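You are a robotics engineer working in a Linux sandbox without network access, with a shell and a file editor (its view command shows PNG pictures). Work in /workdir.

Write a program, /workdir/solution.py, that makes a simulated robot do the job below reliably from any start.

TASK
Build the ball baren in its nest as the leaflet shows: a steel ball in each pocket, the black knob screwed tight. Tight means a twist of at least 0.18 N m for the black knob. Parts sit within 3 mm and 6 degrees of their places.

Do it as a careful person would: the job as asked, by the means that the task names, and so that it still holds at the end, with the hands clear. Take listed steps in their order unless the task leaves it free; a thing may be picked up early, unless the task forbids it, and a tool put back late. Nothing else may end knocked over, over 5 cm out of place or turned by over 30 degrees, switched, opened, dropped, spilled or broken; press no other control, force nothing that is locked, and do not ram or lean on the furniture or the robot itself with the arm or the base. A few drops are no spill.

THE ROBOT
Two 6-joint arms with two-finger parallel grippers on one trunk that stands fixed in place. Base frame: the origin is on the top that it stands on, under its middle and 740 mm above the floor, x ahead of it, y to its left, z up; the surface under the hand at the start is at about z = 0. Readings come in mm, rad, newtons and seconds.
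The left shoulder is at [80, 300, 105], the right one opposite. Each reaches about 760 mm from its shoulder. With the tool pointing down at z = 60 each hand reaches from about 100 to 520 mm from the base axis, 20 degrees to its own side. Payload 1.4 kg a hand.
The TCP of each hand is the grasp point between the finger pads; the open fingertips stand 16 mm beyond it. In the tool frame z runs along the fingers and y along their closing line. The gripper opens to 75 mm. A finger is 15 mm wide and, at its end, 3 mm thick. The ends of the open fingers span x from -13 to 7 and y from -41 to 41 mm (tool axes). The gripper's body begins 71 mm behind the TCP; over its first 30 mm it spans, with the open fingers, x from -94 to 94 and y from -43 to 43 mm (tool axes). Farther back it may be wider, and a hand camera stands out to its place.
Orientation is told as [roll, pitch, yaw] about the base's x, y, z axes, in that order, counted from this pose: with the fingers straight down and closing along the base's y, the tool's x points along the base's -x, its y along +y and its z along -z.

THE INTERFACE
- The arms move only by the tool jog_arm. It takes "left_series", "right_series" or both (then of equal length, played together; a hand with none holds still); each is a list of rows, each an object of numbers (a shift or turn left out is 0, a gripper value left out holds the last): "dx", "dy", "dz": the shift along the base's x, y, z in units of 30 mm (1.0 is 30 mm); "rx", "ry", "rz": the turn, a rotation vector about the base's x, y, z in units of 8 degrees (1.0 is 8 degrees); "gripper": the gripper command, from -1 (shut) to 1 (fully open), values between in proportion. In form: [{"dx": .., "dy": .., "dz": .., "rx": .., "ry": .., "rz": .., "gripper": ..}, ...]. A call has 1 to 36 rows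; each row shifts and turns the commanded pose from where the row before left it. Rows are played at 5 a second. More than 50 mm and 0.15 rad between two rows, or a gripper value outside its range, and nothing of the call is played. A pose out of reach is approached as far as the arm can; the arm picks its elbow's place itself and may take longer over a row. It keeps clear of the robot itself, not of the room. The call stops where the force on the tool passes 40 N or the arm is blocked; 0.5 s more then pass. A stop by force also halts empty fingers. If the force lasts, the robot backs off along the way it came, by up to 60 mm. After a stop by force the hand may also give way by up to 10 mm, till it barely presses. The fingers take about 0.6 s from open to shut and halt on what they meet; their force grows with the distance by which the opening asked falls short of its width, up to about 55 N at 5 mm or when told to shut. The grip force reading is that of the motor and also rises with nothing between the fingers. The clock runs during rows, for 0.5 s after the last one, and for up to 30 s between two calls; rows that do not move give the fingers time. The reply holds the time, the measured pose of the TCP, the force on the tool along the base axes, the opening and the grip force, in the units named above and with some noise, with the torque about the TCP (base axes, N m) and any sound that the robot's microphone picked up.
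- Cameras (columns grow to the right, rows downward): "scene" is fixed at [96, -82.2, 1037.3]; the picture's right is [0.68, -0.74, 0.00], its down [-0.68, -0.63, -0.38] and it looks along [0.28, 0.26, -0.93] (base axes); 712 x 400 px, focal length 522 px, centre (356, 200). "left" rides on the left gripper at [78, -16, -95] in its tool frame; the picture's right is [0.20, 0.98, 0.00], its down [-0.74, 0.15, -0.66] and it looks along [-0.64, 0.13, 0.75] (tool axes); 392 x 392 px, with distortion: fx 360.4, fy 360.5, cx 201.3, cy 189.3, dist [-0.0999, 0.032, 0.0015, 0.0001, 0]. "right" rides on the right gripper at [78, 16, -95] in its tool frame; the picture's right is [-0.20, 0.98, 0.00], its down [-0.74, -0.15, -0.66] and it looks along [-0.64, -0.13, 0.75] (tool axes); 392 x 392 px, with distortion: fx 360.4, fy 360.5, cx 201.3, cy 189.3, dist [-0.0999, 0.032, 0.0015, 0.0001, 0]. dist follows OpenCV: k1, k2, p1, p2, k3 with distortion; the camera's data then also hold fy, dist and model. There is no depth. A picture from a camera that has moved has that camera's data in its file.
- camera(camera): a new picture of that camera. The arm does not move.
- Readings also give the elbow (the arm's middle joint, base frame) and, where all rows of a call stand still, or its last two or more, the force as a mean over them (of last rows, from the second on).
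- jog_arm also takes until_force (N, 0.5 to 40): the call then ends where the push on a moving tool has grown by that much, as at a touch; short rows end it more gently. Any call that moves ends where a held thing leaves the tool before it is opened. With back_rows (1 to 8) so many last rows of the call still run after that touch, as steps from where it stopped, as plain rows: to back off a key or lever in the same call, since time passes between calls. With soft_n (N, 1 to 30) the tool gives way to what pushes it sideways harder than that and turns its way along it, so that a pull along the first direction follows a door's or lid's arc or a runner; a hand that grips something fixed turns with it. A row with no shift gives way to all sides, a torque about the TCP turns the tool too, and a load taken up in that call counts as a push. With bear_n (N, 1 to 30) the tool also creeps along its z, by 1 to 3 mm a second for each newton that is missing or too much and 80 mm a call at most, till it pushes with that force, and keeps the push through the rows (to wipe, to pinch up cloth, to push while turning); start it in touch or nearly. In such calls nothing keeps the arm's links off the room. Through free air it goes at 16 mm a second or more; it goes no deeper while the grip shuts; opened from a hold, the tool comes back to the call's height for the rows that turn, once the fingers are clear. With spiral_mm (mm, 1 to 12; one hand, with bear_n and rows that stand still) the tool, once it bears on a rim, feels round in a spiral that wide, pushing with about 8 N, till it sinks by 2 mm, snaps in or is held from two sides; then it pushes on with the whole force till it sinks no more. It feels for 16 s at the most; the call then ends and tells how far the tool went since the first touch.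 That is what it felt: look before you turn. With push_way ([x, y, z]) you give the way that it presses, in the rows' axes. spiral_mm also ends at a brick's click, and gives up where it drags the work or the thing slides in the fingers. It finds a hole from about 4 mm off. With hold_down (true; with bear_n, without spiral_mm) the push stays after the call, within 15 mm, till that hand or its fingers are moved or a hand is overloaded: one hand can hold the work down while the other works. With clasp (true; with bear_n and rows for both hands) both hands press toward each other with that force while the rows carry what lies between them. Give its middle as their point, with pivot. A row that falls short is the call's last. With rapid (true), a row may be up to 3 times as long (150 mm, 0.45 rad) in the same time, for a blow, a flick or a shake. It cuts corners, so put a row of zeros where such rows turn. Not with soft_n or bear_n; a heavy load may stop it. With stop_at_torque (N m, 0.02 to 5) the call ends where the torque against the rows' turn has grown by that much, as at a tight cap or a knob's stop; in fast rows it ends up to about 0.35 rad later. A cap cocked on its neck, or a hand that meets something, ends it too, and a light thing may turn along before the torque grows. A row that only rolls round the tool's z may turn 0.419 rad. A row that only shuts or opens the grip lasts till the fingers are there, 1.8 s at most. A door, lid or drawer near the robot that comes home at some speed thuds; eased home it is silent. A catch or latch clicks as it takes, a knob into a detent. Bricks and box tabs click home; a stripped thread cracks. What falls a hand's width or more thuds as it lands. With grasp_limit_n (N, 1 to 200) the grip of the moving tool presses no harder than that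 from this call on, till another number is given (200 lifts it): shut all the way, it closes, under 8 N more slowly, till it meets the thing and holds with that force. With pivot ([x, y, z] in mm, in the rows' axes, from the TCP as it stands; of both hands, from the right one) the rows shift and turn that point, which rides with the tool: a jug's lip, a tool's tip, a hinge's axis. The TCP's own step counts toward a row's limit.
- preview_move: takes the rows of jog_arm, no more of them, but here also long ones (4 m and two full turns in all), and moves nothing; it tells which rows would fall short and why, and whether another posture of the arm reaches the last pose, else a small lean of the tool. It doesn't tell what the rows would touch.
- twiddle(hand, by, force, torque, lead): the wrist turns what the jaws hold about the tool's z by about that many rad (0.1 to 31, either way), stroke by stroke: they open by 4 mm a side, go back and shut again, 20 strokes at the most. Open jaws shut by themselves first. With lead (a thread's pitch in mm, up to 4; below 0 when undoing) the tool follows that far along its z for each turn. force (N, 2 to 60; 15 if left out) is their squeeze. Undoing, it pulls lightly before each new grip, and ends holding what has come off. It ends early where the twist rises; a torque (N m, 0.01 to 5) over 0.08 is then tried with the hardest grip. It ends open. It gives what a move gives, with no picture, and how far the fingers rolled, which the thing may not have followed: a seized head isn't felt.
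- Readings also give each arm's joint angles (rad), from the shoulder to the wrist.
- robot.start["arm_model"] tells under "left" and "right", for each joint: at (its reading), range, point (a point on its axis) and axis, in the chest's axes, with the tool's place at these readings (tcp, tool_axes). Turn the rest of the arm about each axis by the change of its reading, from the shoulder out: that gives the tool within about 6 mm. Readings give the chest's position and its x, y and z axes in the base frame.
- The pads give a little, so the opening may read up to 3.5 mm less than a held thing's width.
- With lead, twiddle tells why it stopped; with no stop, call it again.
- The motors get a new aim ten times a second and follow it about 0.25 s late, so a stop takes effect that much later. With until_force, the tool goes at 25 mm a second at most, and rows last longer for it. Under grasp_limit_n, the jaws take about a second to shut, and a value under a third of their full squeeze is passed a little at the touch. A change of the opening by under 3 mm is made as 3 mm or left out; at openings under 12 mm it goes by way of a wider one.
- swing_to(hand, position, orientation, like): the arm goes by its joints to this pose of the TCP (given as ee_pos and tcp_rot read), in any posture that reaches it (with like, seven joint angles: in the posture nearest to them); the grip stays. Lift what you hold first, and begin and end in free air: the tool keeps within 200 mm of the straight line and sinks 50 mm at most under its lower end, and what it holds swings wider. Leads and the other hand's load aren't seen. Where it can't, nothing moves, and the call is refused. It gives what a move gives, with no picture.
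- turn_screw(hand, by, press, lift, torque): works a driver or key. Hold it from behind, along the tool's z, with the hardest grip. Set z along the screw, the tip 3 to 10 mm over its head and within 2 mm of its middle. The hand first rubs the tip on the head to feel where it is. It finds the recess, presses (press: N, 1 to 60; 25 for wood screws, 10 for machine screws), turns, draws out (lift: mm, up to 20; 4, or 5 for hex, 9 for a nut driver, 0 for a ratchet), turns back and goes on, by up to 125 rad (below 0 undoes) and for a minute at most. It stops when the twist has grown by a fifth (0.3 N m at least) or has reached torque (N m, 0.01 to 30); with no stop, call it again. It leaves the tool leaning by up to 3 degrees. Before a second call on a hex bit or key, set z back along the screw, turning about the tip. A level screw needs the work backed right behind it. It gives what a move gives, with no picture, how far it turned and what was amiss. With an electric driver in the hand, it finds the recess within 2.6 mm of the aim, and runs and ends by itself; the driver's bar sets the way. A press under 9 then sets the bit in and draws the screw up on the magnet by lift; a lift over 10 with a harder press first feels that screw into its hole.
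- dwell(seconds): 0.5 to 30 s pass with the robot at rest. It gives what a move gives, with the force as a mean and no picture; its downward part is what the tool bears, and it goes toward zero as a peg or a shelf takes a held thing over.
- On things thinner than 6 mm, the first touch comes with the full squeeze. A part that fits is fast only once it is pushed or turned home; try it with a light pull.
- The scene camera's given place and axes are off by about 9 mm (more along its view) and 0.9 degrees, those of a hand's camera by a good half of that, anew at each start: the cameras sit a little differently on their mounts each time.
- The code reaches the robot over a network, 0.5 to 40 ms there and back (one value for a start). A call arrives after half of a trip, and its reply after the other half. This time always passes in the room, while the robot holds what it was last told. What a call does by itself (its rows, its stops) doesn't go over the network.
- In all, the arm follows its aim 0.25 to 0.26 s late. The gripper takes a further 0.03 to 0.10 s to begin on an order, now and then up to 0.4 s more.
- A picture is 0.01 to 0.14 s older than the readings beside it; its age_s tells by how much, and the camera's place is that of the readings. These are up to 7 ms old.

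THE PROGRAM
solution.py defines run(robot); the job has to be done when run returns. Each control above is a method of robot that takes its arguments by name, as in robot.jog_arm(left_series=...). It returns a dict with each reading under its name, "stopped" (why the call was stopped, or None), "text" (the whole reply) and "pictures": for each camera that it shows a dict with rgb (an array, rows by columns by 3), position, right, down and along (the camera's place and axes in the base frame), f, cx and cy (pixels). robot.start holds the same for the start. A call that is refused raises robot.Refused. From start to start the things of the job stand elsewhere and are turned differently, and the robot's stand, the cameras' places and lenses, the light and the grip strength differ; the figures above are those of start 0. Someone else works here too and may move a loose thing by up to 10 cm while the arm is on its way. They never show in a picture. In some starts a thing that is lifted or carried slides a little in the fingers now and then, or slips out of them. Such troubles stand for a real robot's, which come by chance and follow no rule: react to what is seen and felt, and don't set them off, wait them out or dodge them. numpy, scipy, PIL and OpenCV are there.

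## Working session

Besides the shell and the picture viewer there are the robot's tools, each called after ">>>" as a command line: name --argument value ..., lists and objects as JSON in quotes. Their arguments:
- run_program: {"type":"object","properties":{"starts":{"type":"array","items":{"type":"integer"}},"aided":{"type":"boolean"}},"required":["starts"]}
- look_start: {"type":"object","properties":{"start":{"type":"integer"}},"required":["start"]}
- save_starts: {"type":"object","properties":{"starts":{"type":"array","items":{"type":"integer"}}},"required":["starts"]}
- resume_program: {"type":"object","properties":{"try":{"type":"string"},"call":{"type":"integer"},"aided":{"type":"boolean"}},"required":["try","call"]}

Start 0 reads:
time_s: 0.0
left_ee_pos: [399.9, 296.5, 132.6]
left_tcp_rot: [-0.011, -0.009, 0.008]
left_force: [-1.5, 0.2, -0.5]
left_ft_torque: [-0.02, -0.04, -0.02]
left_grip_width: 75.0
left_finger_force: 0.1
left_joint angles: [0.003, 0.435, 0.0, 1.262, 1.436, 1.56, 0.012]
left_elbow: [191.1, 299.0, 345.0]
right_ee_pos: [399.7, -297.1, 130.6]
right_tcp_rot: [0.009, -0.007, 0.009]
right_force: [-1.0, 0.0, -0.5]
right_ft_torque: [-0.02, 0.0, -0.01]
right_grip_width: 75.0
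right_finger_force: 0.1
right_joint angles: [0.003, 0.433, 0.0, 1.272, 1.429, 1.562, -0.005]
right_elbow: [191.1, -299.2, 345.1]
chest position: [-0.1, 0.1, 104.9]
chest axes: [[1.0, 0.0, 0.0], [0.0, 1.0, 0.0], [0.0, 0.0, 1.0]]
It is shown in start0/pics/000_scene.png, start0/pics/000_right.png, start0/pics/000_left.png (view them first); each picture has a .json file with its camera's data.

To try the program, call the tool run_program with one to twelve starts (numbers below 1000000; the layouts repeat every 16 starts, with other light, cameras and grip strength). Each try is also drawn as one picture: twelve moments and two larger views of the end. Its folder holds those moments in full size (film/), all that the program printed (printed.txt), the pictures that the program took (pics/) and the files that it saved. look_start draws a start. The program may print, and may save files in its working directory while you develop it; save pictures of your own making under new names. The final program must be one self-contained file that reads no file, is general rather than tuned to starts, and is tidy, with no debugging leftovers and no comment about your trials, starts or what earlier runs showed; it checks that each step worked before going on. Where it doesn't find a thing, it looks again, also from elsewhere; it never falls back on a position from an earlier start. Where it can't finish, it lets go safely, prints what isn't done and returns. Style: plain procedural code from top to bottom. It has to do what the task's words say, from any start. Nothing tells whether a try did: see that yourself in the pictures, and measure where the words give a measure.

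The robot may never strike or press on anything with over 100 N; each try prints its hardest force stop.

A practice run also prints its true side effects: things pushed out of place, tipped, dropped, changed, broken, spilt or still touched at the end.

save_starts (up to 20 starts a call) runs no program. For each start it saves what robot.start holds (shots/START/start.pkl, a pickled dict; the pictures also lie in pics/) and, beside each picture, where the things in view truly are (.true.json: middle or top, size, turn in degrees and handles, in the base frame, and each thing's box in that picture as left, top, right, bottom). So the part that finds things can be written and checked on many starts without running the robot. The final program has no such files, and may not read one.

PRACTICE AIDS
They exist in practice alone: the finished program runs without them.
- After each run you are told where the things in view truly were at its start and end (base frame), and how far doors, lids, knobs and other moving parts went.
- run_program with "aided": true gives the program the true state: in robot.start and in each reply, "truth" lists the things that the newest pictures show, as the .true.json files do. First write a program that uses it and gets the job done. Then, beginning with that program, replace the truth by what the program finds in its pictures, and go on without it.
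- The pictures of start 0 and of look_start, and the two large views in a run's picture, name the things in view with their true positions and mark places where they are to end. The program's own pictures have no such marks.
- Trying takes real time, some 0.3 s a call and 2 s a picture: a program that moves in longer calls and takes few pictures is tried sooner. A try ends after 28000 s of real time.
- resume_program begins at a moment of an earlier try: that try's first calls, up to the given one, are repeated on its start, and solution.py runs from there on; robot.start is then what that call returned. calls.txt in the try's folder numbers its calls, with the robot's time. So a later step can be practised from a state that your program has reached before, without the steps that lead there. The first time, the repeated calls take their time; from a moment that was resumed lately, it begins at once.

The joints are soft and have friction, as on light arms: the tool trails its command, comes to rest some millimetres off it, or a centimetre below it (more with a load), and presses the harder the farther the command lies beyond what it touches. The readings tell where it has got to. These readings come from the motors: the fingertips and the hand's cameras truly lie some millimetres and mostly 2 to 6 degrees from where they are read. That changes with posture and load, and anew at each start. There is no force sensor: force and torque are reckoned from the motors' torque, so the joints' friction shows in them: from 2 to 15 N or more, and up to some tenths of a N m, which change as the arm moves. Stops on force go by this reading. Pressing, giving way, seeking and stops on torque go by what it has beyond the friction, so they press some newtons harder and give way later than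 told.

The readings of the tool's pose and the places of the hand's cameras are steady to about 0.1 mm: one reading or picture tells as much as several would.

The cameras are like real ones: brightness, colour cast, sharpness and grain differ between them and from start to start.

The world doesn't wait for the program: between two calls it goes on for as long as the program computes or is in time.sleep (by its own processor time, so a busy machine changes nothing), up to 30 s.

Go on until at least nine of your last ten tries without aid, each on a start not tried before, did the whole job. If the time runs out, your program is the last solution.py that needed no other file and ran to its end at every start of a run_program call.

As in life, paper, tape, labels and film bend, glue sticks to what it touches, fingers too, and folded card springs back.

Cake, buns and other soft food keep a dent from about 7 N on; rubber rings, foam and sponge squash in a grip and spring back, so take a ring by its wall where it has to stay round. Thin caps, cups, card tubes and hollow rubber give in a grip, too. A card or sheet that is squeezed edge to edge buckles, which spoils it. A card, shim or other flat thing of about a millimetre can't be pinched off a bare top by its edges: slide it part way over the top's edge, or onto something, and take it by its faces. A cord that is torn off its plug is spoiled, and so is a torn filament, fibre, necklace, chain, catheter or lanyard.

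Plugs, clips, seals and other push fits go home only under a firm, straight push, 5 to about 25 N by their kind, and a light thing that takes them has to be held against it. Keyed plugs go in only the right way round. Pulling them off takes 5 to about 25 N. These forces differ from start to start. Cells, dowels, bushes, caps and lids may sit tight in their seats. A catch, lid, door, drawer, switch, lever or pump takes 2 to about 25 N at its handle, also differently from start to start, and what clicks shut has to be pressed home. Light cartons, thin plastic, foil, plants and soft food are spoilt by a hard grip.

```bash
cd /workdir; ls -laR . | head -50; cat start0/pics/*.json; nproc; free -g; python3 -V
```

```text
.:
total 16
drwxr-xr-x  4 agent agent 4096 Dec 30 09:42 .
drwxr-xr-x 22 root  root  4096 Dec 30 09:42 ..
drwxr-xr-x  2 agent agent 4096 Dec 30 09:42 pics
drwxr-xr-x  3 agent agent 4096 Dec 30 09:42 start0

./pics:
total 8
drwxr-xr-x 2 agent agent 4096 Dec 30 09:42 .
drwxr-xr-x 4 agent agent 4096 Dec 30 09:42 ..

./start0:
total 12
drwxr-xr-x 3 agent agent 4096 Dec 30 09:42 .
drwxr-xr-x 4 agent agent 4096 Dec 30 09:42 ..
drwxr-xr-x 2 agent agent 4096 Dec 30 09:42 pics

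./start0/pics:
total 820
drwxr-xr-x 2 agent agent   4096 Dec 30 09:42 .
drwxr-xr-x 3 agent agent   4096 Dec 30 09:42 ..
-rw-r--r-- 1 agent agent    270 Jan  1  1970 000_left.json
-rw-r--r-- 1 agent agent 212185 Jan  1  1970 000_left.png
-rw-r--r-- 1 agent agent    273 Jan  1  1970 000_right.json
-rw-r--r-- 1 agent agent 159410 Jan  1  1970 000_right.png
-rw-r--r-- 1 agent agent    194 Jan  1  1970 000_scene.json
-rw-r--r-- 1 agent agent 444086 Jan  1  1970 000_scene.png
{"position": [321.8, 280.5, 226.5], "right": [-0.2121, 0.9771, -0.0125], "down": [0.73, 0.1669, 0.6628], "along": [0.6497, 0.1314, -0.7487], "f": 360.4, "cx": 201.3, "cy": 189.3, "fy": 360.5, "dist": [-0.0999, 0.032, 0.0015, 0.0001, 0], "model": "radial", "age_s": 0.04}{"position": [320.9, -282.4, 225.0], "right": [0.1931, 0.9812, 0.0098], "down": [0.734, -0.1511, 0.6621], "along": [0.6512, -0.1206, -0.7493], "f": 360.4, "cx": 201.3, "cy": 189.3, "fy": 360.5, "dist": [-0.0999, 0.032, 0.0015, 0.0001, 0], "model": "radial", "age_s": 0.044}{"position": [96.0, -82.2, 1037.3], "right": [0.6757, -0.7372, 0.0], "down": [-0.6822, -0.6253, -0.3789], "along": [0.2793, 0.256, -0.9254], "f": 521.6, "cx": 356.0, "cy": 200.0, "age_s": 0.049}2
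               total        used        free      shared  buff/cache   available
Mem:               3           0           3           0           0           3
Swap:              0           0           0
Python 3.13.15
```

View /workdir/start0/pics/000_scene.png

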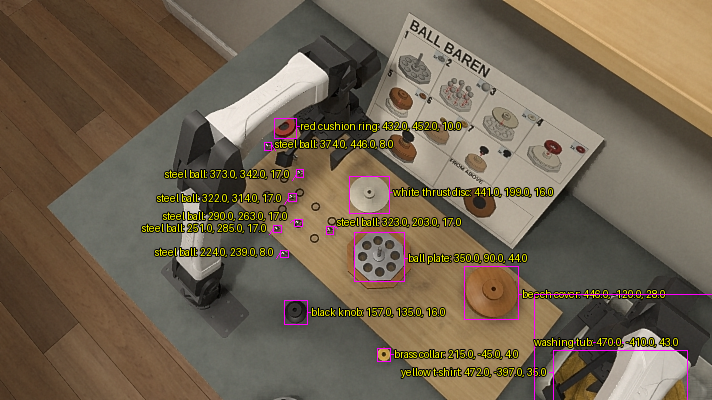

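View /workdir/start0/pics/000_right.png

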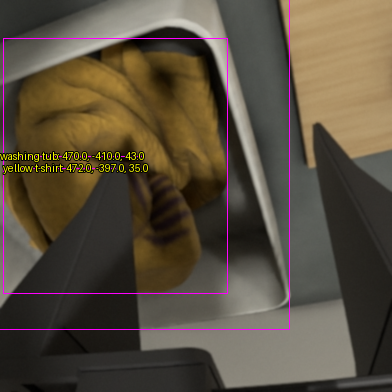

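View /workdir/start0/pics/000_left.png

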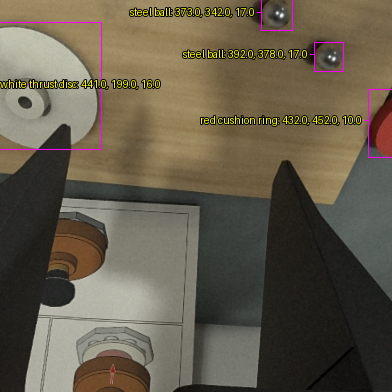

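>>> save_starts --starts '[0,1,2,3,4,5,6,7,8,9,10,11,12,13,14,15]'

```text
shots/0: start.pkl, pics/000_scene.true.json, pics/000_right.true.json, pics/000_left.true.json
shots/1: start.pkl, pics/000_scene.true.json, pics/000_right.true.json, pics/000_left.true.json
shots/2: start.pkl, pics/000_scene.true.json, pics/000_right.true.json, pics/000_left.true.json
shots/3: start.pkl, pics/000_scene.true.json, pics/000_right.true.json, pics/000_left.true.json
shots/4: start.pkl, pics/000_scene.true.json, pics/000_right.true.json, pics/000_left.true.json
shots/5: start.pkl, pics/000_scene.true.json, pics/000_right.true.json, pics/000_left.true.json
shots/6: start.pkl, pics/000_scene.true.json, pics/000_right.true.json, pics/000_left.true.json
shots/7: start.pkl, pics/000_scene.true.json, pics/000_right.true.json, pics/000_left.true.json
shots/8: start.pkl, pics/000_scene.true.json, pics/000_right.true.json, pics/000_left.true.json
shots/9: start.pkl, pics/000_scene.true.json, pics/000_right.true.json, pics/000_left.true.json
shots/10: start.pkl, pics/000_scene.true.json, pics/000_right.true.json, pics/000_left.true.json
shots/11: start.pkl, pics/000_scene.true.json, pics/000_right.true.json, pics/000_left.true.json
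shots/12: start.pkl, pics/000_scene.true.json, pics/000_right.true.json, pics/000_left.true.json
shots/13: start.pkl, pics/000_scene.true.json, pics/000_right.true.json, pics/000_left.true.json
shots/14: start.pkl, pics/000_scene.true.json, pics/000_right.true.json, pics/000_left.true.json
shots/15: start.pkl, pics/000_scene.true.json, pics/000_right.true.json, pics/000_left.true.json
```

```bash
cd /workdir; ls -R shots | head -40; ls pics | head; 
```

```text
shots:
0
1
10
11
12
13
14
15
2
3
4
5
6
7
8
9

shots/0:
pics
start.pkl

shots/0/pics:
000_left.json
000_left.png
000_left.true.json
000_right.json
000_right.png
000_right.true.json
000_scene.json
000_scene.png
000_scene.true.json

shots/1:
pics
start.pkl

shots/1/pics:
000_left.json
000_left.png
```

```bash
cd /workdir; cat shots/0/pics/000_scene.true.json; echo; python3 -c "
import pickle
d=pickle.load(open('shots/0/start.pkl','rb'))
for k,v in d.items():
    if k!='pictures': print(k,':',v)
    else:
        for c,p in v.items(): print(c,{a:(b if a!='rgb' else b.shape) for a,b in p.items()})
"
python3 -c "
from PIL import Image
import numpy as np
for g in range(4):
    W=Image.new('RGB',(1424,800))
    for i in range(4):
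        W.paste(Image.open(f'shots/{g*4+i}/pics/000_scene.png'),((i%2)*712,(i//2)*400))
    W.save(f'/tmp/sc{g}.png')
im=Image.open('shots/0/pics/000_scene.png').crop((350,0,620,260)).resize((1350,1300),Image.LANCZOS); im.save('/tmp/leaf0.png')
"; pip list 2>/dev/null
```

```text
{"time_s": 0.0, "things": [{"name": "steel ball", "centre": [224.0, 239.0, 8.0], "size": [16.0, 16.0, 16.0], "yaw": -55.0, "tilt": 0, "foot_top_z": [0.0, 16.0], "box": [280, 250, 288, 257]}, {"name": "steel ball", "centre": [290.0, 263.0, 17.0], "size": [16.0, 16.0, 16.0], "yaw": -90.0, "tilt": 0, "foot_top_z": [9.0, 25.0], "box": [294, 219, 302, 226]}, {"name": "steel ball", "centre": [322.0, 314.0, 17.0], "size": [16.0, 16.0, 16.0], "yaw": -113.0, "tilt": 0, "foot_top_z": [9.0, 25.0], "box": [288, 193, 296, 201]}, {"name": "steel ball", "centre": [251.0, 285.0, 17.0], "size": [16.0, 16.0, 16.0], "yaw": 150.0, "tilt": 0, "foot_top_z": [9.0, 25.0], "box": [273, 225, 281, 232]}, {"name": "steel ball", "centre": [323.0, 203.0, 17.0], "size": [16.0, 16.0, 16.0], "yaw": -148.0, "tilt": 0, "foot_top_z": [9.0, 25.0], "box": [326, 226, 333, 234]}, {"name": "steel ball", "centre": [373.0, 342.0, 17.0], "size": [16.0, 16.0, 16.0], "yaw": 34.0, "tilt": 0, "foot_top_z": [9.0, 25.0], "box": [296, 169, 303, 177]}, {"name": "steel ball", "centre": [374.0, 446.0, 8.0], "size": [16.0, 16.0, 16.0], "yaw": -168.0, "tilt": 0, "foot_top_z": [0.0, 16.0], "box": [264, 142, 271, 150]}, {"name": "steel ball", "centre": [392.0, 378.0, 17.0], "size": [16.0, 16.0, 16.0], "yaw": 176.0, "tilt": 0, "foot_top_z": [9.0, 25.0]}, {"name": "white thrust disc", "centre": [441.0, 199.0, 16.0], "size": [86.0, 86.0, 14.0], "yaw": 177.0, "tilt": 0, "foot_top_z": [9.0, 23.0], "box": [349, 176, 389, 213]}, {"name": "red cushion ring",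 "centre": [432.0, 452.0, 10.0], "size": [50.0, 50.0, 10.0], "yaw": 104.0, "tilt": 11, "foot_top_z": [-1.0, 20.0], "box": [274, 118, 296, 138]}, {"name": "beech cover", "centre": [446.0, -120.0, 28.0], "size": [102.0, 102.0, 37.0], "yaw": -117.0, "tilt": 0, "foot_top_z": [9.0, 46.0], "box": [464, 266, 518, 319]}, {"name": "brass collar", "centre": [215.0, -45.0, 4.0], "size": [24.0, 24.0, 8.0], "yaw": 78.0, "tilt": 0, "foot_top_z": [0.0, 8.0], "box": [377, 348, 390, 361]}, {"name": "black knob", "centre": [157.0, 135.0, 16.0], "size": [44.0, 44.0, 31.0], "yaw": -71.0, "tilt": 180, "foot_top_z": [0.0, 31.0], "box": [284, 300, 307, 324]}, {"name": "yellow t-shirt", "centre": [472.0, -397.0, 35.0], "corners": [[371.0, -348.0, 8.0], [523.0, -516.0, 14.0], [572.0, -443.0, 6.0], [402.0, -301.0, 11.0]], "top_z": 113.0, "own_corners": [[395.0, -404.0, 5.0], [467.0, -395.0, 6.0], [523.0, -498.0, 5.0], [418.0, -322.0, 5.0]], "lies_open": 0.21, "neck": [558.0, -421.0, 9.0], "box": [553, 350, 687, 400]}, {"name": "washing tub", "centre": [470.0, -410.0, 43.0], "size": [250.0, 230.0, 85.0], "yaw": -90.0, "tilt": 0, "foot_top_z": [0.0, 85.0], "box": [534, 294, 712, 400]}, {"name": "ball plate", "centre": [350.0, 90.0, 44.0], "size": [100.0, 100.0, 62.0], "yaw": -90.0, "tilt": 0, "foot_top_z": [13.0, 75.0], "box": [354, 232, 404, 281]}]}
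stopped : None
text : time_s: 0.0
left_ee_pos: [399.9, 296.5, 132.6]
left_tcp_rot: [-0.011, -0.009, 0.008]
left_force: [-1.5, 0.2, -0.5]
left_ft_torque: [-0.02, -0.04, -0.02]
left_grip_width: 75.0
left_finger_force: 0.1
left_joint angles: [0.003, 0.435, 0.0, 1.262, 1.436, 1.56, 0.012]
left_elbow: [191.1, 299.0, 345.0]
right_ee_pos: [399.7, -297.1, 130.6]
right_tcp_rot: [0.009, -0.007, 0.009]
right_force: [-1.0, 0.0, -0.5]
right_ft_torque: [-0.02, 0.0, -0.01]
right_grip_width: 75.0
right_finger_force: 0.1
right_joint angles: [0.003, 0.433, 0.0, 1.272, 1.429, 1.562, -0.005]
right_elbow: [191.1, -299.2, 345.1]
chest position: [-0.1, 0.1, 104.9]
chest axes: [[1.0, 0.0, 0.0], [0.0, 1.0, 0.0], [0.0, 0.0, 1.0]]
time_s : 0.0
left_ee_pos : [399.9, 296.5, 132.6]
left_tcp_rot : [-0.011, -0.009, 0.008]
left_force : [-1.5, 0.2, -0.5]
left_ft_torque : [-0.02, -0.04, -0.02]
left_grip_width : 75.0
left_finger_force : 0.1
left_joint angles : [0.003, 0.435, 0.0, 1.262, 1.436, 1.56, 0.012]
left_elbow : [191.1, 299.0, 345.0]
right_ee_pos : [399.7, -297.1, 130.6]
right_tcp_rot : [0.009, -0.007, 0.009]
right_force : [-1.0, 0.0, -0.5]
right_ft_torque : [-0.02, 0.0, -0.01]
right_grip_width : 75.0
right_finger_force : 0.1
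right_joint angles : [0.003, 0.433, 0.0, 1.272, 1.429, 1.562, -0.005]
right_elbow : [191.1, -299.2, 345.1]
chest position : [-0.1, 0.1, 104.9]
chest axes : [[1.0, 0.0, 0.0], [0.0, 1.0, 0.0], [0.0, 0.0, 1.0]]
scene {'position': array([  96. ,  -82.2, 1037.3]), 'right': array([ 0.6757, -0.7372,  0.    ]), 'down': array([-0.6822, -0.6253, -0.3789]), 'along': array([ 0.2793,  0.256 , -0.9254]), 'f': 521.6, 'cx': 356.0, 'cy': 200.0, 'age_s': 0.049, 'rgb': (400, 712, 3)}
right {'position': array([ 320.9, -282.4,  225. ]), 'right': array([0.1931, 0.9812, 0.0098]), 'down': array([ 0.734 , -0.1511,  0.6621]), 'along': array([ 0.6512, -0.1206, -0.7493]), 'f': 360.4, 'cx': 201.3, 'cy': 189.3, 'fy': 360.5, 'dist': array([-0.0999,  0.032 ,  0.0015,  0.0001,  0.    ]), 'model': 'radial', 'age_s': 0.044, 'rgb': (392, 392, 3)}
left {'position': array([321.8, 280.5, 226.5]), 'right': array([-0.2121,  0.9771, -0.0125]), 'down': array([0.73  , 0.1669, 0.6628]), 'along': array([ 0.6497,  0.1314, -0.7487]), 'f': 360.4, 'cx': 201.3, 'cy': 189.3, 'fy': 360.5, 'dist': array([-0.0999,  0.032 ,  0.0015,  0.0001,  0.    ]), 'model': 'radial', 'age_s': 0.04, 'rgb': (392, 392, 3)}
arm_model : {'left': {'at': [0.00419, 0.43441, 0.0, 1.26205, 1.43658, 1.5612, 0.01292], 'range': [[-2.58309, 3.01942], [-1.53589, 2.05949], [0.0, 0.0], [0.03491, 3.05433], [-1.53589, 1.53589], [0.03491, 3.10669], [-2.05949, 2.05949]], 'point': [[60.0, 300.0, -40.9], [80.0, 299.9, 0.0], [80.0, 299.9, 0.0], [191.1, 299.4, 239.5], [441.7, 298.4, 268.4], [481.8, 298.2, 194.7], [442.6, 298.1, 159.1]], 'axis': [[0.0, 0.0, -1.0], [0.0042, 1.0, 0.0], [0.0, 0.0, 0.0], [0.0042, 1.0, 0.0], [0.0042, 1.0, 0.0], [1.0, -0.0042, 0.0087], [-0.0087, 0.0097, 0.9999]], 'slides': [False, False, False, False, False, False, False], 'tcp': [399.8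, 296.4, 27.7], 'tool_axes': [[-0.9999, -0.0088, -0.0086], [-0.0087, 0.9999, -0.0098], [0.0087, -0.0097, -0.9999]]}, 'right': {'at': [0.00436, 0.43354, 0.0, 1.272, 1.4289, 1.56172, -0.00489], 'range': [[-2.58309, 3.01942], [-1.53589, 2.05949], [0.0, 0.0], [0.03491, 3.05433], [-1.53589, 1.53589], [0.03491, 3.10669], [-2.05949, 2.05949]], 'point': [[60.0, -300.0, -40.9], [80.0, -299.9, 0.0], [80.0, -299.9, 0.0], [190.9, -299.4, 239.6], [441.7, -298.3, 266.2], [481.8, -298.2, 192.5], [442.5, -298.0, 156.9]], 'axis': [[0.0, 0.0, 1.0], [-0.0043, 1.0, 0.0], [0.0, 0.0, 0.0], [-0.0043, 1.0, 0.0], [-0.0043, 1.0, 0.0], [-1.0, -0.0043, -0.0072], [0.0071, 0.0091, -0.9999]], 'slides': [False, False, False, False, False, False, False], 'tcp': [399.5, -297.2, 25.6], 'tool_axes': [[-0.9999, -0.0092, -0.0072], [-0.0093, 0.9999, 0.009], [0.0071, 0.0091, -0.9999]]}}
```

View /tmp/sc0.png

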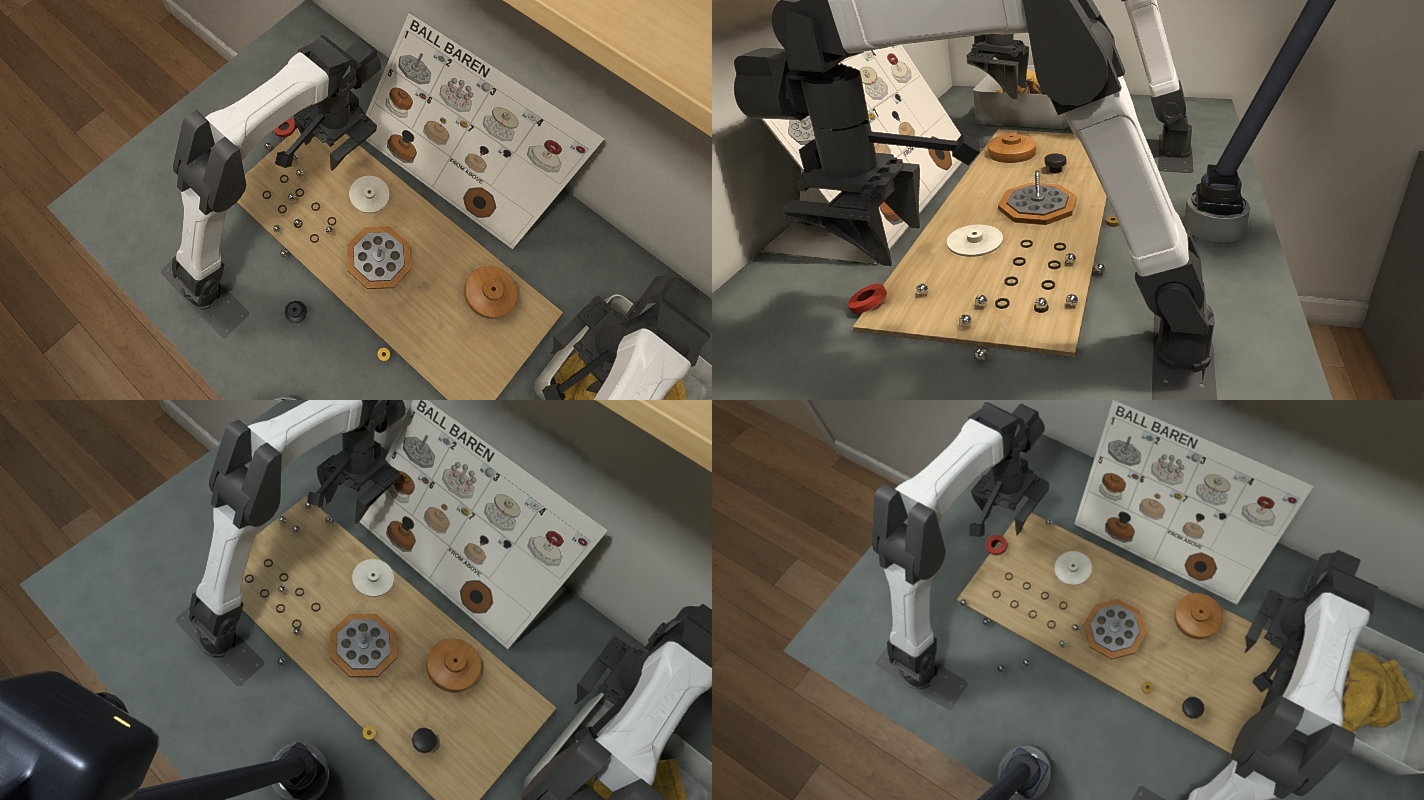

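View /tmp/leaf0.png

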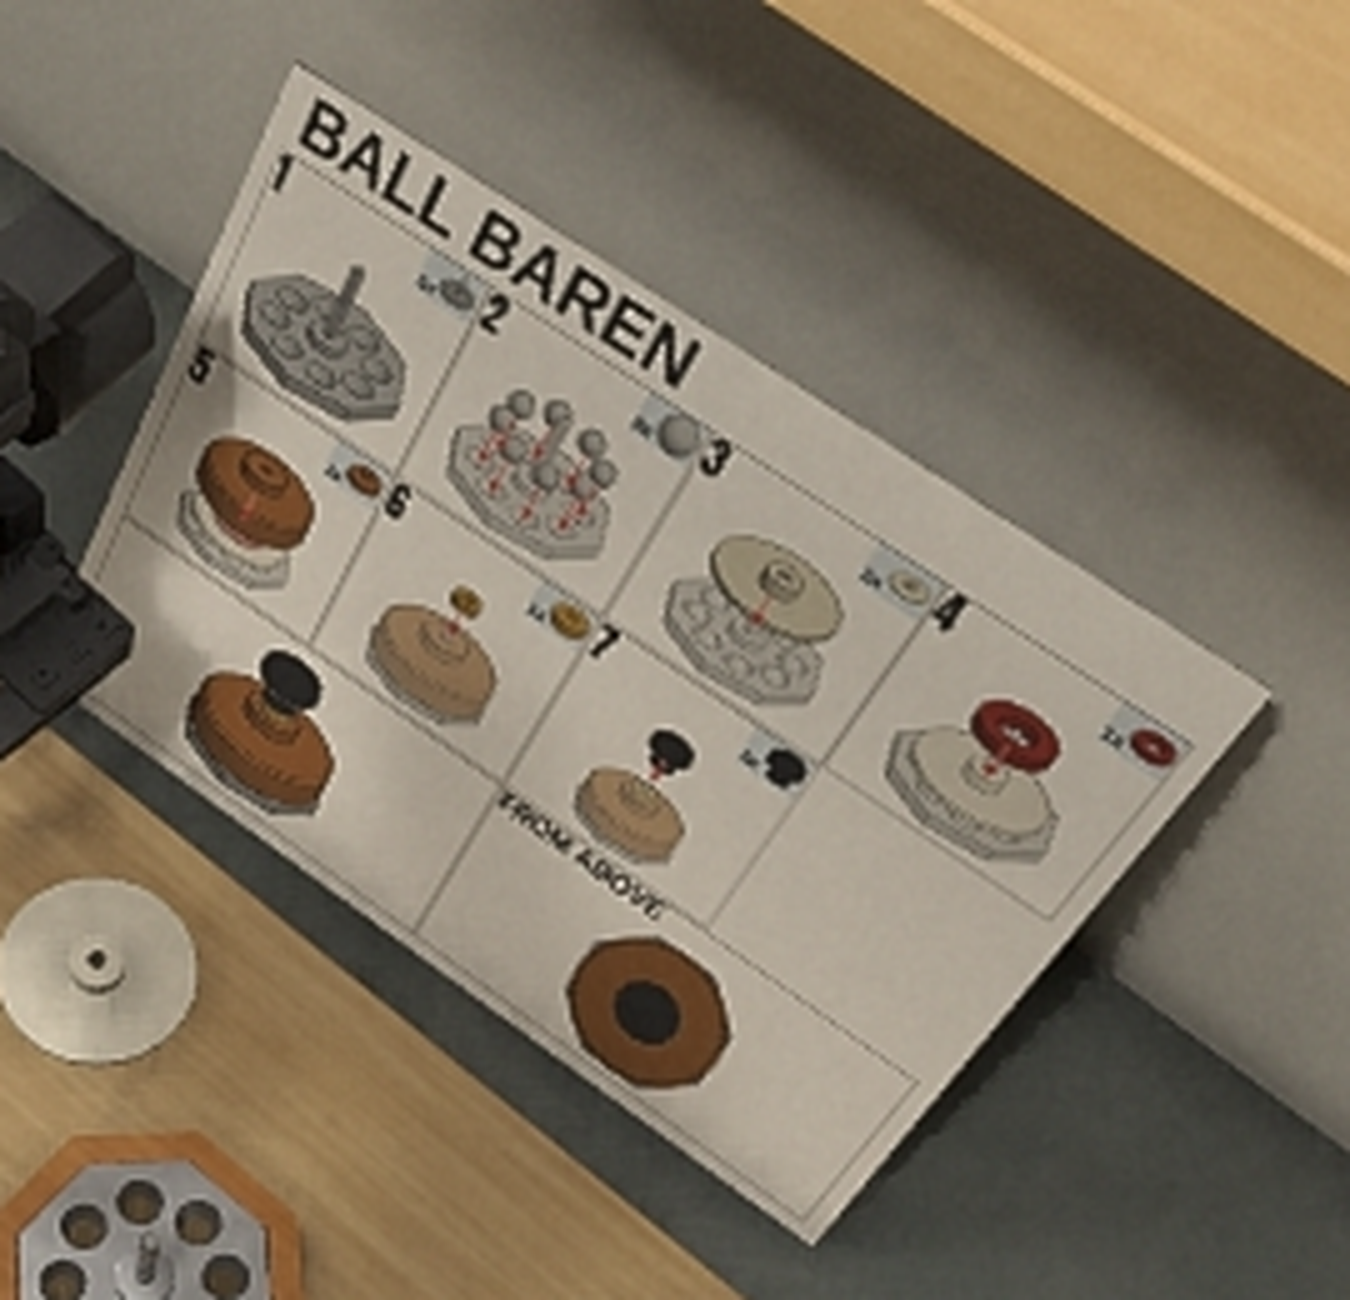

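View /tmp/sc1.png

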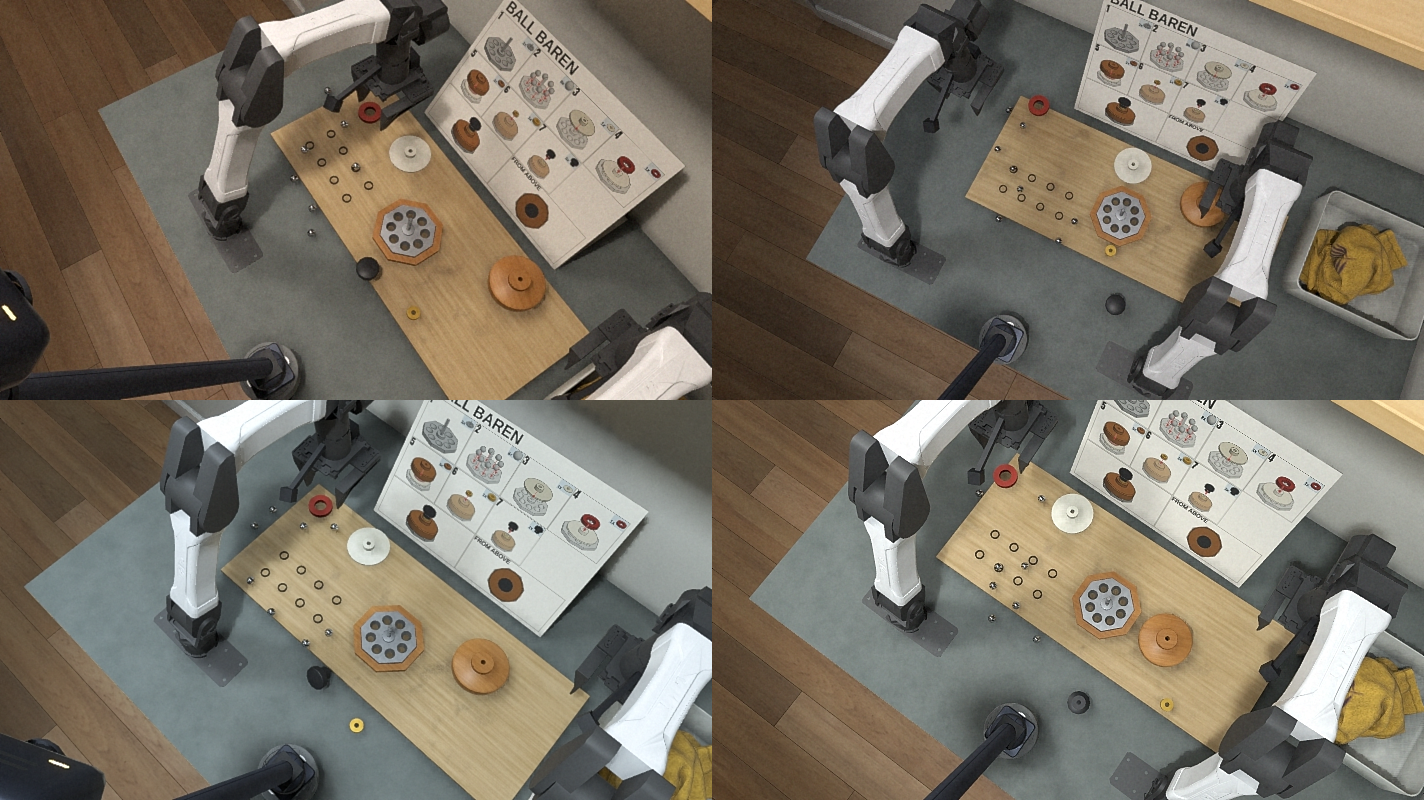

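View /tmp/sc2.png

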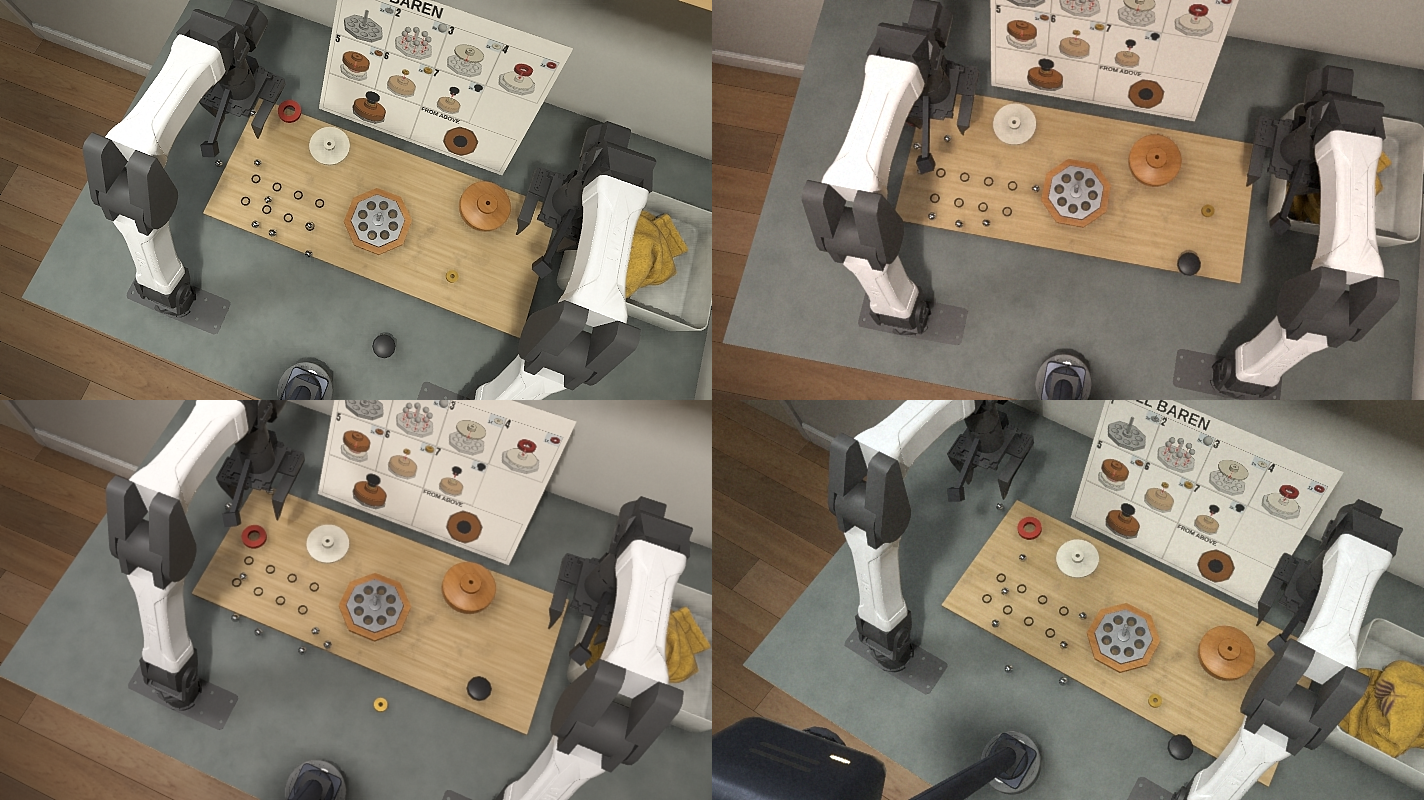

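View /tmp/sc3.png

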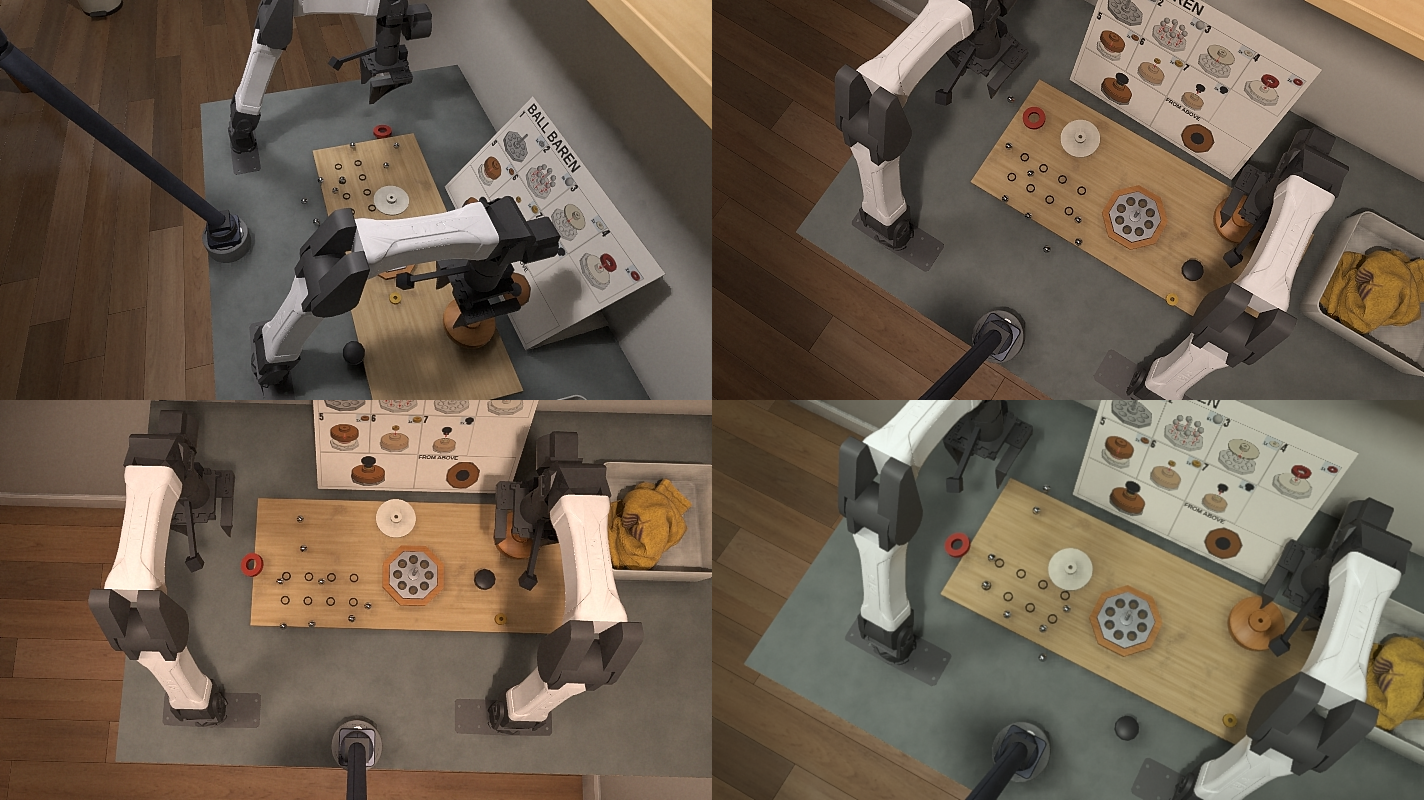

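```bash
cd /workdir; python3 -c "
import json,pickle
for s in range(16):
    t=json.load(open(f'shots/{s}/pics/000_scene.true.json'))['things']
    d=pickle.load(open(f'shots/{s}/start.pkl','rb'))
    print('---',s,d['scene']['position'],d['scene']['f'],d['scene']['rgb'].shape,d['left']['rgb'].shape,d['left_ee_pos'],d['right_ee_pos'],d['chest position'])
    print('  balls',[tuple(int(v) for v in x['centre']) for x in t if x['name']=='steel ball'])
    for x in t:
        if x['name']!='steel ball': print('  ',x['name'],x['centre'],x.get('size'),'yaw',x.get('yaw'),'tilt',x.get('tilt'),x.get('foot_top_z'))
"; pip list 2>/dev/null
```

```text
Traceback (most recent call last):
  File "<string>", line 6, in <module>
    print('---',s,d['scene']['position'],d['scene']['f'],d['scene']['rgb'].shape,d['left']['rgb'].shape,d['left_ee_pos'],d['right_ee_pos'],d['chest position'])
                  ~^^^^^^^^^
KeyError: 'scene'
```

```bash
cd /workdir; python3 -c "
import json,pickle
for s in range(16):
    t=json.load(open(f'shots/{s}/pics/000_scene.true.json'))['things']
    d=pickle.load(open(f'shots/{s}/start.pkl','rb'));p=d['pictures']
    print('---',s,p['scene']['position'],p['scene']['f'],p['left']['f'],d['left_ee_pos'],d['right_ee_pos'])
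    print('  balls',[tuple(int(v) for v in x['centre']) for x in t if x['name']=='steel ball'])
    print('  ',' | '.join(x['name'].split()[-1]+' '+str([int(v) for v in x['centre']])+' y%s t%s'%(x.get('yaw'),x.get('tilt')) for x in t if x['name']not in ('steel ball','yellow t-shirt')))
"; pip list 2>/dev/null
```

```text
--- 0 [  96.   -82.2 1037.3] 521.6 360.4 [399.9, 296.5, 132.6] [399.7, -297.1, 130.6]
  balls [(224, 239, 8), (290, 263, 17), (322, 314, 17), (251, 285, 17), (323, 203, 17), (373, 342, 17), (374, 446, 8), (392, 378, 17)]
   disc [441, 199, 16] y177.0 t0 | ring [432, 452, 10] y104.0 t11 | cover [446, -120, 28] y-117.0 t0 | collar [215, -45, 4] y78.0 t0 | knob [157, 135, 16] y-71.0 t180 | tub [470, -410, 43] y-90.0 t0 | plate [350, 90, 44] y-90.0 t0
--- 1 [114.2 811.9 482.2] 547.5 360.4 [399.4, 296.5, 128.6] [397.2, -296.8, 131.3]
  balls [(218, 153, 17), (174, 159, 8), (202, 246, 17), (240, 259, 17), (403, 255, 17), (326, 306, 17), (318, 266, 17), (293, 352, 8)]
   disc [373, 118, 16] y88.0 t0 | ring [470, 279, 12] y78.0 t19 | cover [399, -222, 28] y94.0 t0 | collar [167, 16, 4] y-179.0 t0 | knob [294, -151, 25] y-90.0 t0 | tub [420, -510, 43] y-90.0 t0 | board [325, -10, 10] y-90.0 t0
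--- 2 [ -41.2 -158.5 1003.3] 549.5 360.4 [399.9, 296.7, 114.7] [399.8, -296.9, 130.6]
  balls [(178, 200, 17), (117, 179, 8), (219, 290, 17), (338, 377, 17), (333, 415, 17), (404, 345, 17), (399, 403, 17)]
   disc [371, 180, 16] y-95.0 t0 | cover [339, -61, 28] y-173.0 t0 | collar [136, -36, 13] y-166.0 t0 | knob [192, -116, 25] y-141.0 t0 | tub [370, -410, 43] y-90.0 t0 | leaflet [545, 95, 133] y-91.0 t0 | board [275, 90, 10] y-90.0 t0 | plate [250, 90, 44] y-90.0 t0
--- 3 [  1.2 -95.9 987.5] 476.2 360.4 [399.5, 296.6, 133.9] [399.6, -296.8, 130.5]
  balls [(190, 118, 8), (153, 157, 8), (235, 309, 17), (224, 243, 8), (458, 302, 17), (308, 65, 17), (509, 252, 17), (262, 71, 17)]
   disc [434, 142, 16] y85.0 t0 | ring [395, 327, 14] y25.0 t0 | cover [465, -155, 28] y77.0 t0 | collar [269, -129, 13] y-70.0 t0 | knob [274, -226, 25] y-13.0 t0 | tub [470, -510, 43] y-90.0 t0 | plate [350, -10, 44] y-90.0 t0
--- 4 [  65.8 -185.5 1001.7] 549.5 360.4 [399.5, 296.1, 130.1] [399.1, -297.0, 130.7]
  balls [(222, 234, 8), (193, 190, 8), (224, 311, 8), (274, 352, 17), (395, 460, 8), (342, 263, 17), (376, 361, 17), (388, 423, 17)]
   disc [454, 230, 16] y45.0 t0 | ring [439, 358, 14] y-90.0 t0 | cover [458, -103, 28] y70.0 t0 | collar [268, -45, 13] y149.0 t0 | knob [241, 65, 25] y98.0 t0 | tub [470, -410, 43] y-90.0 t0 | plate [350, 90, 44] y-90.0 t0
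--- 5 [ 127.9 -108.  1044.9] 468.4 360.4 [399.5, 296.4, 130.5] [399.5, -296.8, 130.9]
  balls [(238, -10, 17), (293, -23, 17), (224, 135, 8), (306, 122, 17), (446, 187, 17), (342, 159, 17), (368, 213, 17), (469, 238, 8)]
   disc [470, -86, 16] y-70.0 t0 | ring [508, 177, 14] y40.0 t0 | cover [453, -266, 28] y134.0 t0 | collar [269, -123, 13] y-80.0 t0 | knob [167, -181, 16] y2.0 t0 | plate [350, -110, 44] y-90.0 t0 | board [375, -110, 10] y-90.0 t0 | leaflet [638, -110, 133] y-90.0 t0
--- 6 [   1.8 -141.8  986. ] 549.5 360.4 [399.6, 296.7, 131.0] [399.3, -296.3, 130.6]
  balls [(232, 128, 17), (188, 145, 17), (207, 314, 17), (188, 237, 17), (353, 405, 8), (364, 325, 17), (300, 405, 8), (405, 278, 17)]
   disc [422, 199, 16] y12.0 t0 | ring [424, 335, 14] y-159.0 t0 | cover [370, -120, 28] y-90.0 t0 | collar [141, -25, 4] y19.0 t0 | knob [159, 82, 18] y-47.0 t60 | tub [420, -460, 43] y-90.0 t0 | board [325, 40, 10] y-90.0 t0
--- 7 [  90.2  -67.8 1018.6] 523.9 360.4 [399.7, 296.7, 130.0] [399.3, -297.0, 130.6]
  balls [(149, 160, 8), (197, 135, 17), (240, 211, 17), (203, 196, 17), (272, 168, 17), (407, 224, 17), (166, 64, 8), (346, 341, 8)]
   disc [419, 155, 16] y-94.0 t0 | ring [406, 316, 14] y172.0 t0 | cover [306, -142, 28] y114.0 t0 | collar [206, -212, 13] y-25.0 t0 | knob [113, -73, 16] y-27.0 t180 | tub [420, -510, 43] y-90.0 t0 | board [325, -10, 10] y-90.0 t0
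--- 8 [ 118.9  -43.6 1012.4] 496.5 360.4 [399.9, 296.4, 129.9] [399.4, -296.8, 131.0]
  balls [(290, 115, 17), (236, 94, 17), (252, 218, 17), (309, 215, 17), (345, 347, 8), (249, 179, 17), (374, 268, 17), (474, 324, 17)]
   disc [467, 144, 16] y-45.0 t0 | ring [508, 254, 14] y52.0 t0 | cover [458, -203, 28] y65.0 t0 | collar [299, -187, 13] y-139.0 t0 | knob [125, -107, 16] y-158.0 t0 | tub [470, -510, 43] y-90.0 t0 | plate [350, -10, 44] y-90.0 t0
--- 9 [ 138.9   26.6 1036.8] 539.0 360.4 [399.7, 296.7, 130.3] [399.6, -296.8, 130.9]
  balls [(343, 119, 17), (260, 199, 17), (249, 250, 17), (254, 304, 17), (411, 309, 17), (468, 292, 17), (385, 365, 17)]
   disc [467, 186, 16] y-10.0 t0 | ring [451, 385, 12] y16.0 t18 | cover [441, -101, 28] y-73.0 t0 | collar [362, -219, 13] y-53.0 t0 | knob [251, -193, 25] y-164.0 t0 | tub [470, -460, 43] y-90.0 t0 | plate [350, 40, 44] y-90.0 t0 | board [375, 40, 10] y-90.0 t0
--- 10 [ -17.5  -81.5 1002.2] 546.0 360.4 [399.0, 296.4, 134.5] [399.4, -296.6, 130.9]
  balls [(217, 131, 8), (216, 223, 8), (224, 277, 8), (305, 300, 17), (244, 91, 17), (259, 123, 17), (438, 407, 8), (501, 342, 17)]
   disc [439, 180, 16] y-106.0 t0 | ring [393, 323, 14] y50.0 t0 | cover [456, -112, 28] y-124.0 t0 | collar [182, -42, 4] y-26.0 t0 | knob [273, -193, 25] y-131.0 t0 | tub [470, -460, 43] y-90.0 t0 | plate [350, 40, 44] y-90.0 t0
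--- 11 [ -60.5 -144.2  998.6] 548.7 360.4 [399.0, 296.7, 131.1] [399.3, -296.9, 130.9]
  balls [(141, 97, 8), (230, 29, 17), (269, 184, 17), (203, 164, 17), (299, 27, 17), (349, 193, 17), (433, 303, 8), (171, -3, 8)]
   disc [405, 98, 16] y29.0 t0 | ring [416, 218, 14] y-114.0 t0 | cover [365, -241, 28] y93.0 t0 | collar [221, -166, 13] y147.0 t0 | knob [167, -240, 16] y95.0 t0 | board [325, -60, 10] y-90.0 t0 | plate [300, -60, 44] y-90.0 t0
--- 12 [ 169.  -548.1  896. ] 444.0 360.4 [399.3, 296.4, 130.1] [399.8, -297.1, 130.5]
  balls [(204, 8, 8), (187, 74, 8), (290, 111, 17), (237, 121, 17), (454, 189, 17), (409, 130, 17), (266, 81, 17), (341, 216, 17)]
   disc [393, 26, 16] y-155.0 t0 | ring [434, 254, 9] y-179.0 t11 | cover [460, -305, 28] y2.0 t0 | collar [331, -220, 13] y-27.0 t0 | knob [220, -312, 16] y0.0 t0 | plate [350, -110, 44] y-90.0 t0 | board [375, -110, 10] y-90.0 t0 | leaflet [641, -167, 133] y-88.0 t0
--- 13 [ 112.3  -95.7 1055.6] 509.9 360.4 [399.4, 296.1, 125.5] [399.9, -296.8, 130.6]
  balls [(198, 12, 8), (283, -12, 17), (317, 127, 17), (242, 143, 17), (244, -37, 17), (441, 259, 8), (344, 200, 17), (236, 82, 17)]
   disc [441, 78, 16] y138.0 t0 | ring [428, 189, 14] y71.0 t0 | cover [458, -298, 28] y88.0 t0 | collar [242, -259, 13] y72.0 t0 | knob [312, -264, 25] y107.0 t0 | plate [350, -110, 44] y-90.0 t0 | board [375, -110, 10] y-90.0 t0
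--- 14 [ 126.4    5.9 1053.8] 498.4 360.4 [399.7, 296.6, 130.3] [397.4, -296.8, 129.7]
  balls [(254, 17, 17), (282, -16, 17), (241, 100, 17), (235, 159, 17), (331, 83, 17), (402, 124, 17), (329, 171, 17), (467, 134, 17)]
   disc [476, -72, 16] y11.0 t0 | ring [364, 233, 13] y-157.0 t20 | cover [442, -334, 28] y-90.0 t0 | collar [262, -295, 13] y-12.0 t0 | knob [342, -258, 25] y-115.0 t0 | plate [350, -110, 44] y-90.0 t0 | board [375, -110, 10] y-90.0 t0 | leaflet [638, -110, 133] y-90.0 t0
--- 15 [  20.2  -72.3 1042.2] 549.5 360.4 [399.5, 296.9, 118.2] [399.4, -296.8, 130.6]
  balls [(214, 71, 17), (166, 47, 8), (207, 144, 17), (240, 209, 17), (477, 203, 8), (421, 196, 17), (268, 49, 17), (293, 226, 17)]
   disc [344, 80, 16] y-96.0 t0 | ring [287, 301, 10] y117.0 t12 | cover [405, -281, 28] y160.0 t0 | collar [219, -307, 13] y73.0 t0 | knob [121, -147, 16] y33.0 t0 | board [325, -60, 10] y-90.0 t0 | plate [300, -60, 44] y-90.0 t0
```

```bash
mkdir -p /workdir/dev; cd /workdir; cat > solution.py <<'EOF'
import numpy as np, pickle, os, sys, time
from scipy.spatial.transform import Rotation as Rot
R0=np.diag([-1.,1,-1])
def rot(r,h): return Rot.from_euler('xyz',r[h+'_tcp_rot']).as_matrix()@R0
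def run(robot):
    print(os.getcwd(), sys.path[:3], [a for a in dir(robot) if not a.startswith('_')])
    print(os.listdir('.'))
    print(robot.start.keys())
    print(robot.start['truth'])
    log=[]
    r=robot.start
    def show(r,h='left'):
        print(r['time_s'],r[h+'_ee_pos'],r[h+'_tcp_rot'],r[h+'_force'],r[h+'_grip_width'],r['stopped'],list(r.get('pictures',{})))
    r=robot.jog_arm(left_series=[{'dz':1}]*2); show(r); print(r['text']); print(r.keys())
    r=robot.jog_arm(left_series=[{}]*2); show(r)
    for i in range(4):
        r=robot.jog_arm(left_series=[{'dx':-1/30}]); show(r)
    for i in range(4):
        r=robot.jog_arm(left_series=[{'dy':-1/30}]); show(r)
    for i in range(4):
        r=robot.jog_arm(left_series=[{'dz':-1/30}]); show(r)
    r=robot.jog_arm(left_series=[{'dx':-0.5,'dy':-1}]*7); show(r)
    r=robot.camera(camera='left'); show(r); print(r['text']); log.append(r)
    r=robot.camera(camera='scene'); show(r); log.append(r)
    r=robot.jog_arm(left_series=[{'dz':-1,'dx':0.5}]*3); show(r)
    r=robot.camera(camera='left'); show(r); log.append(r)
    for g in (0.5,0,-0.5,-1):
        r=robot.jog_arm(left_series=[{'gripper':g}]); show(r)
        r=robot.camera(camera='left'); show(r); log.append(r)
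    r=robot.preview_move(left_series=[{'dx':5}]); print(r)
    pickle.dump(log,open('log.pkl','wb'))
EOF
```

```text
(no output)
```

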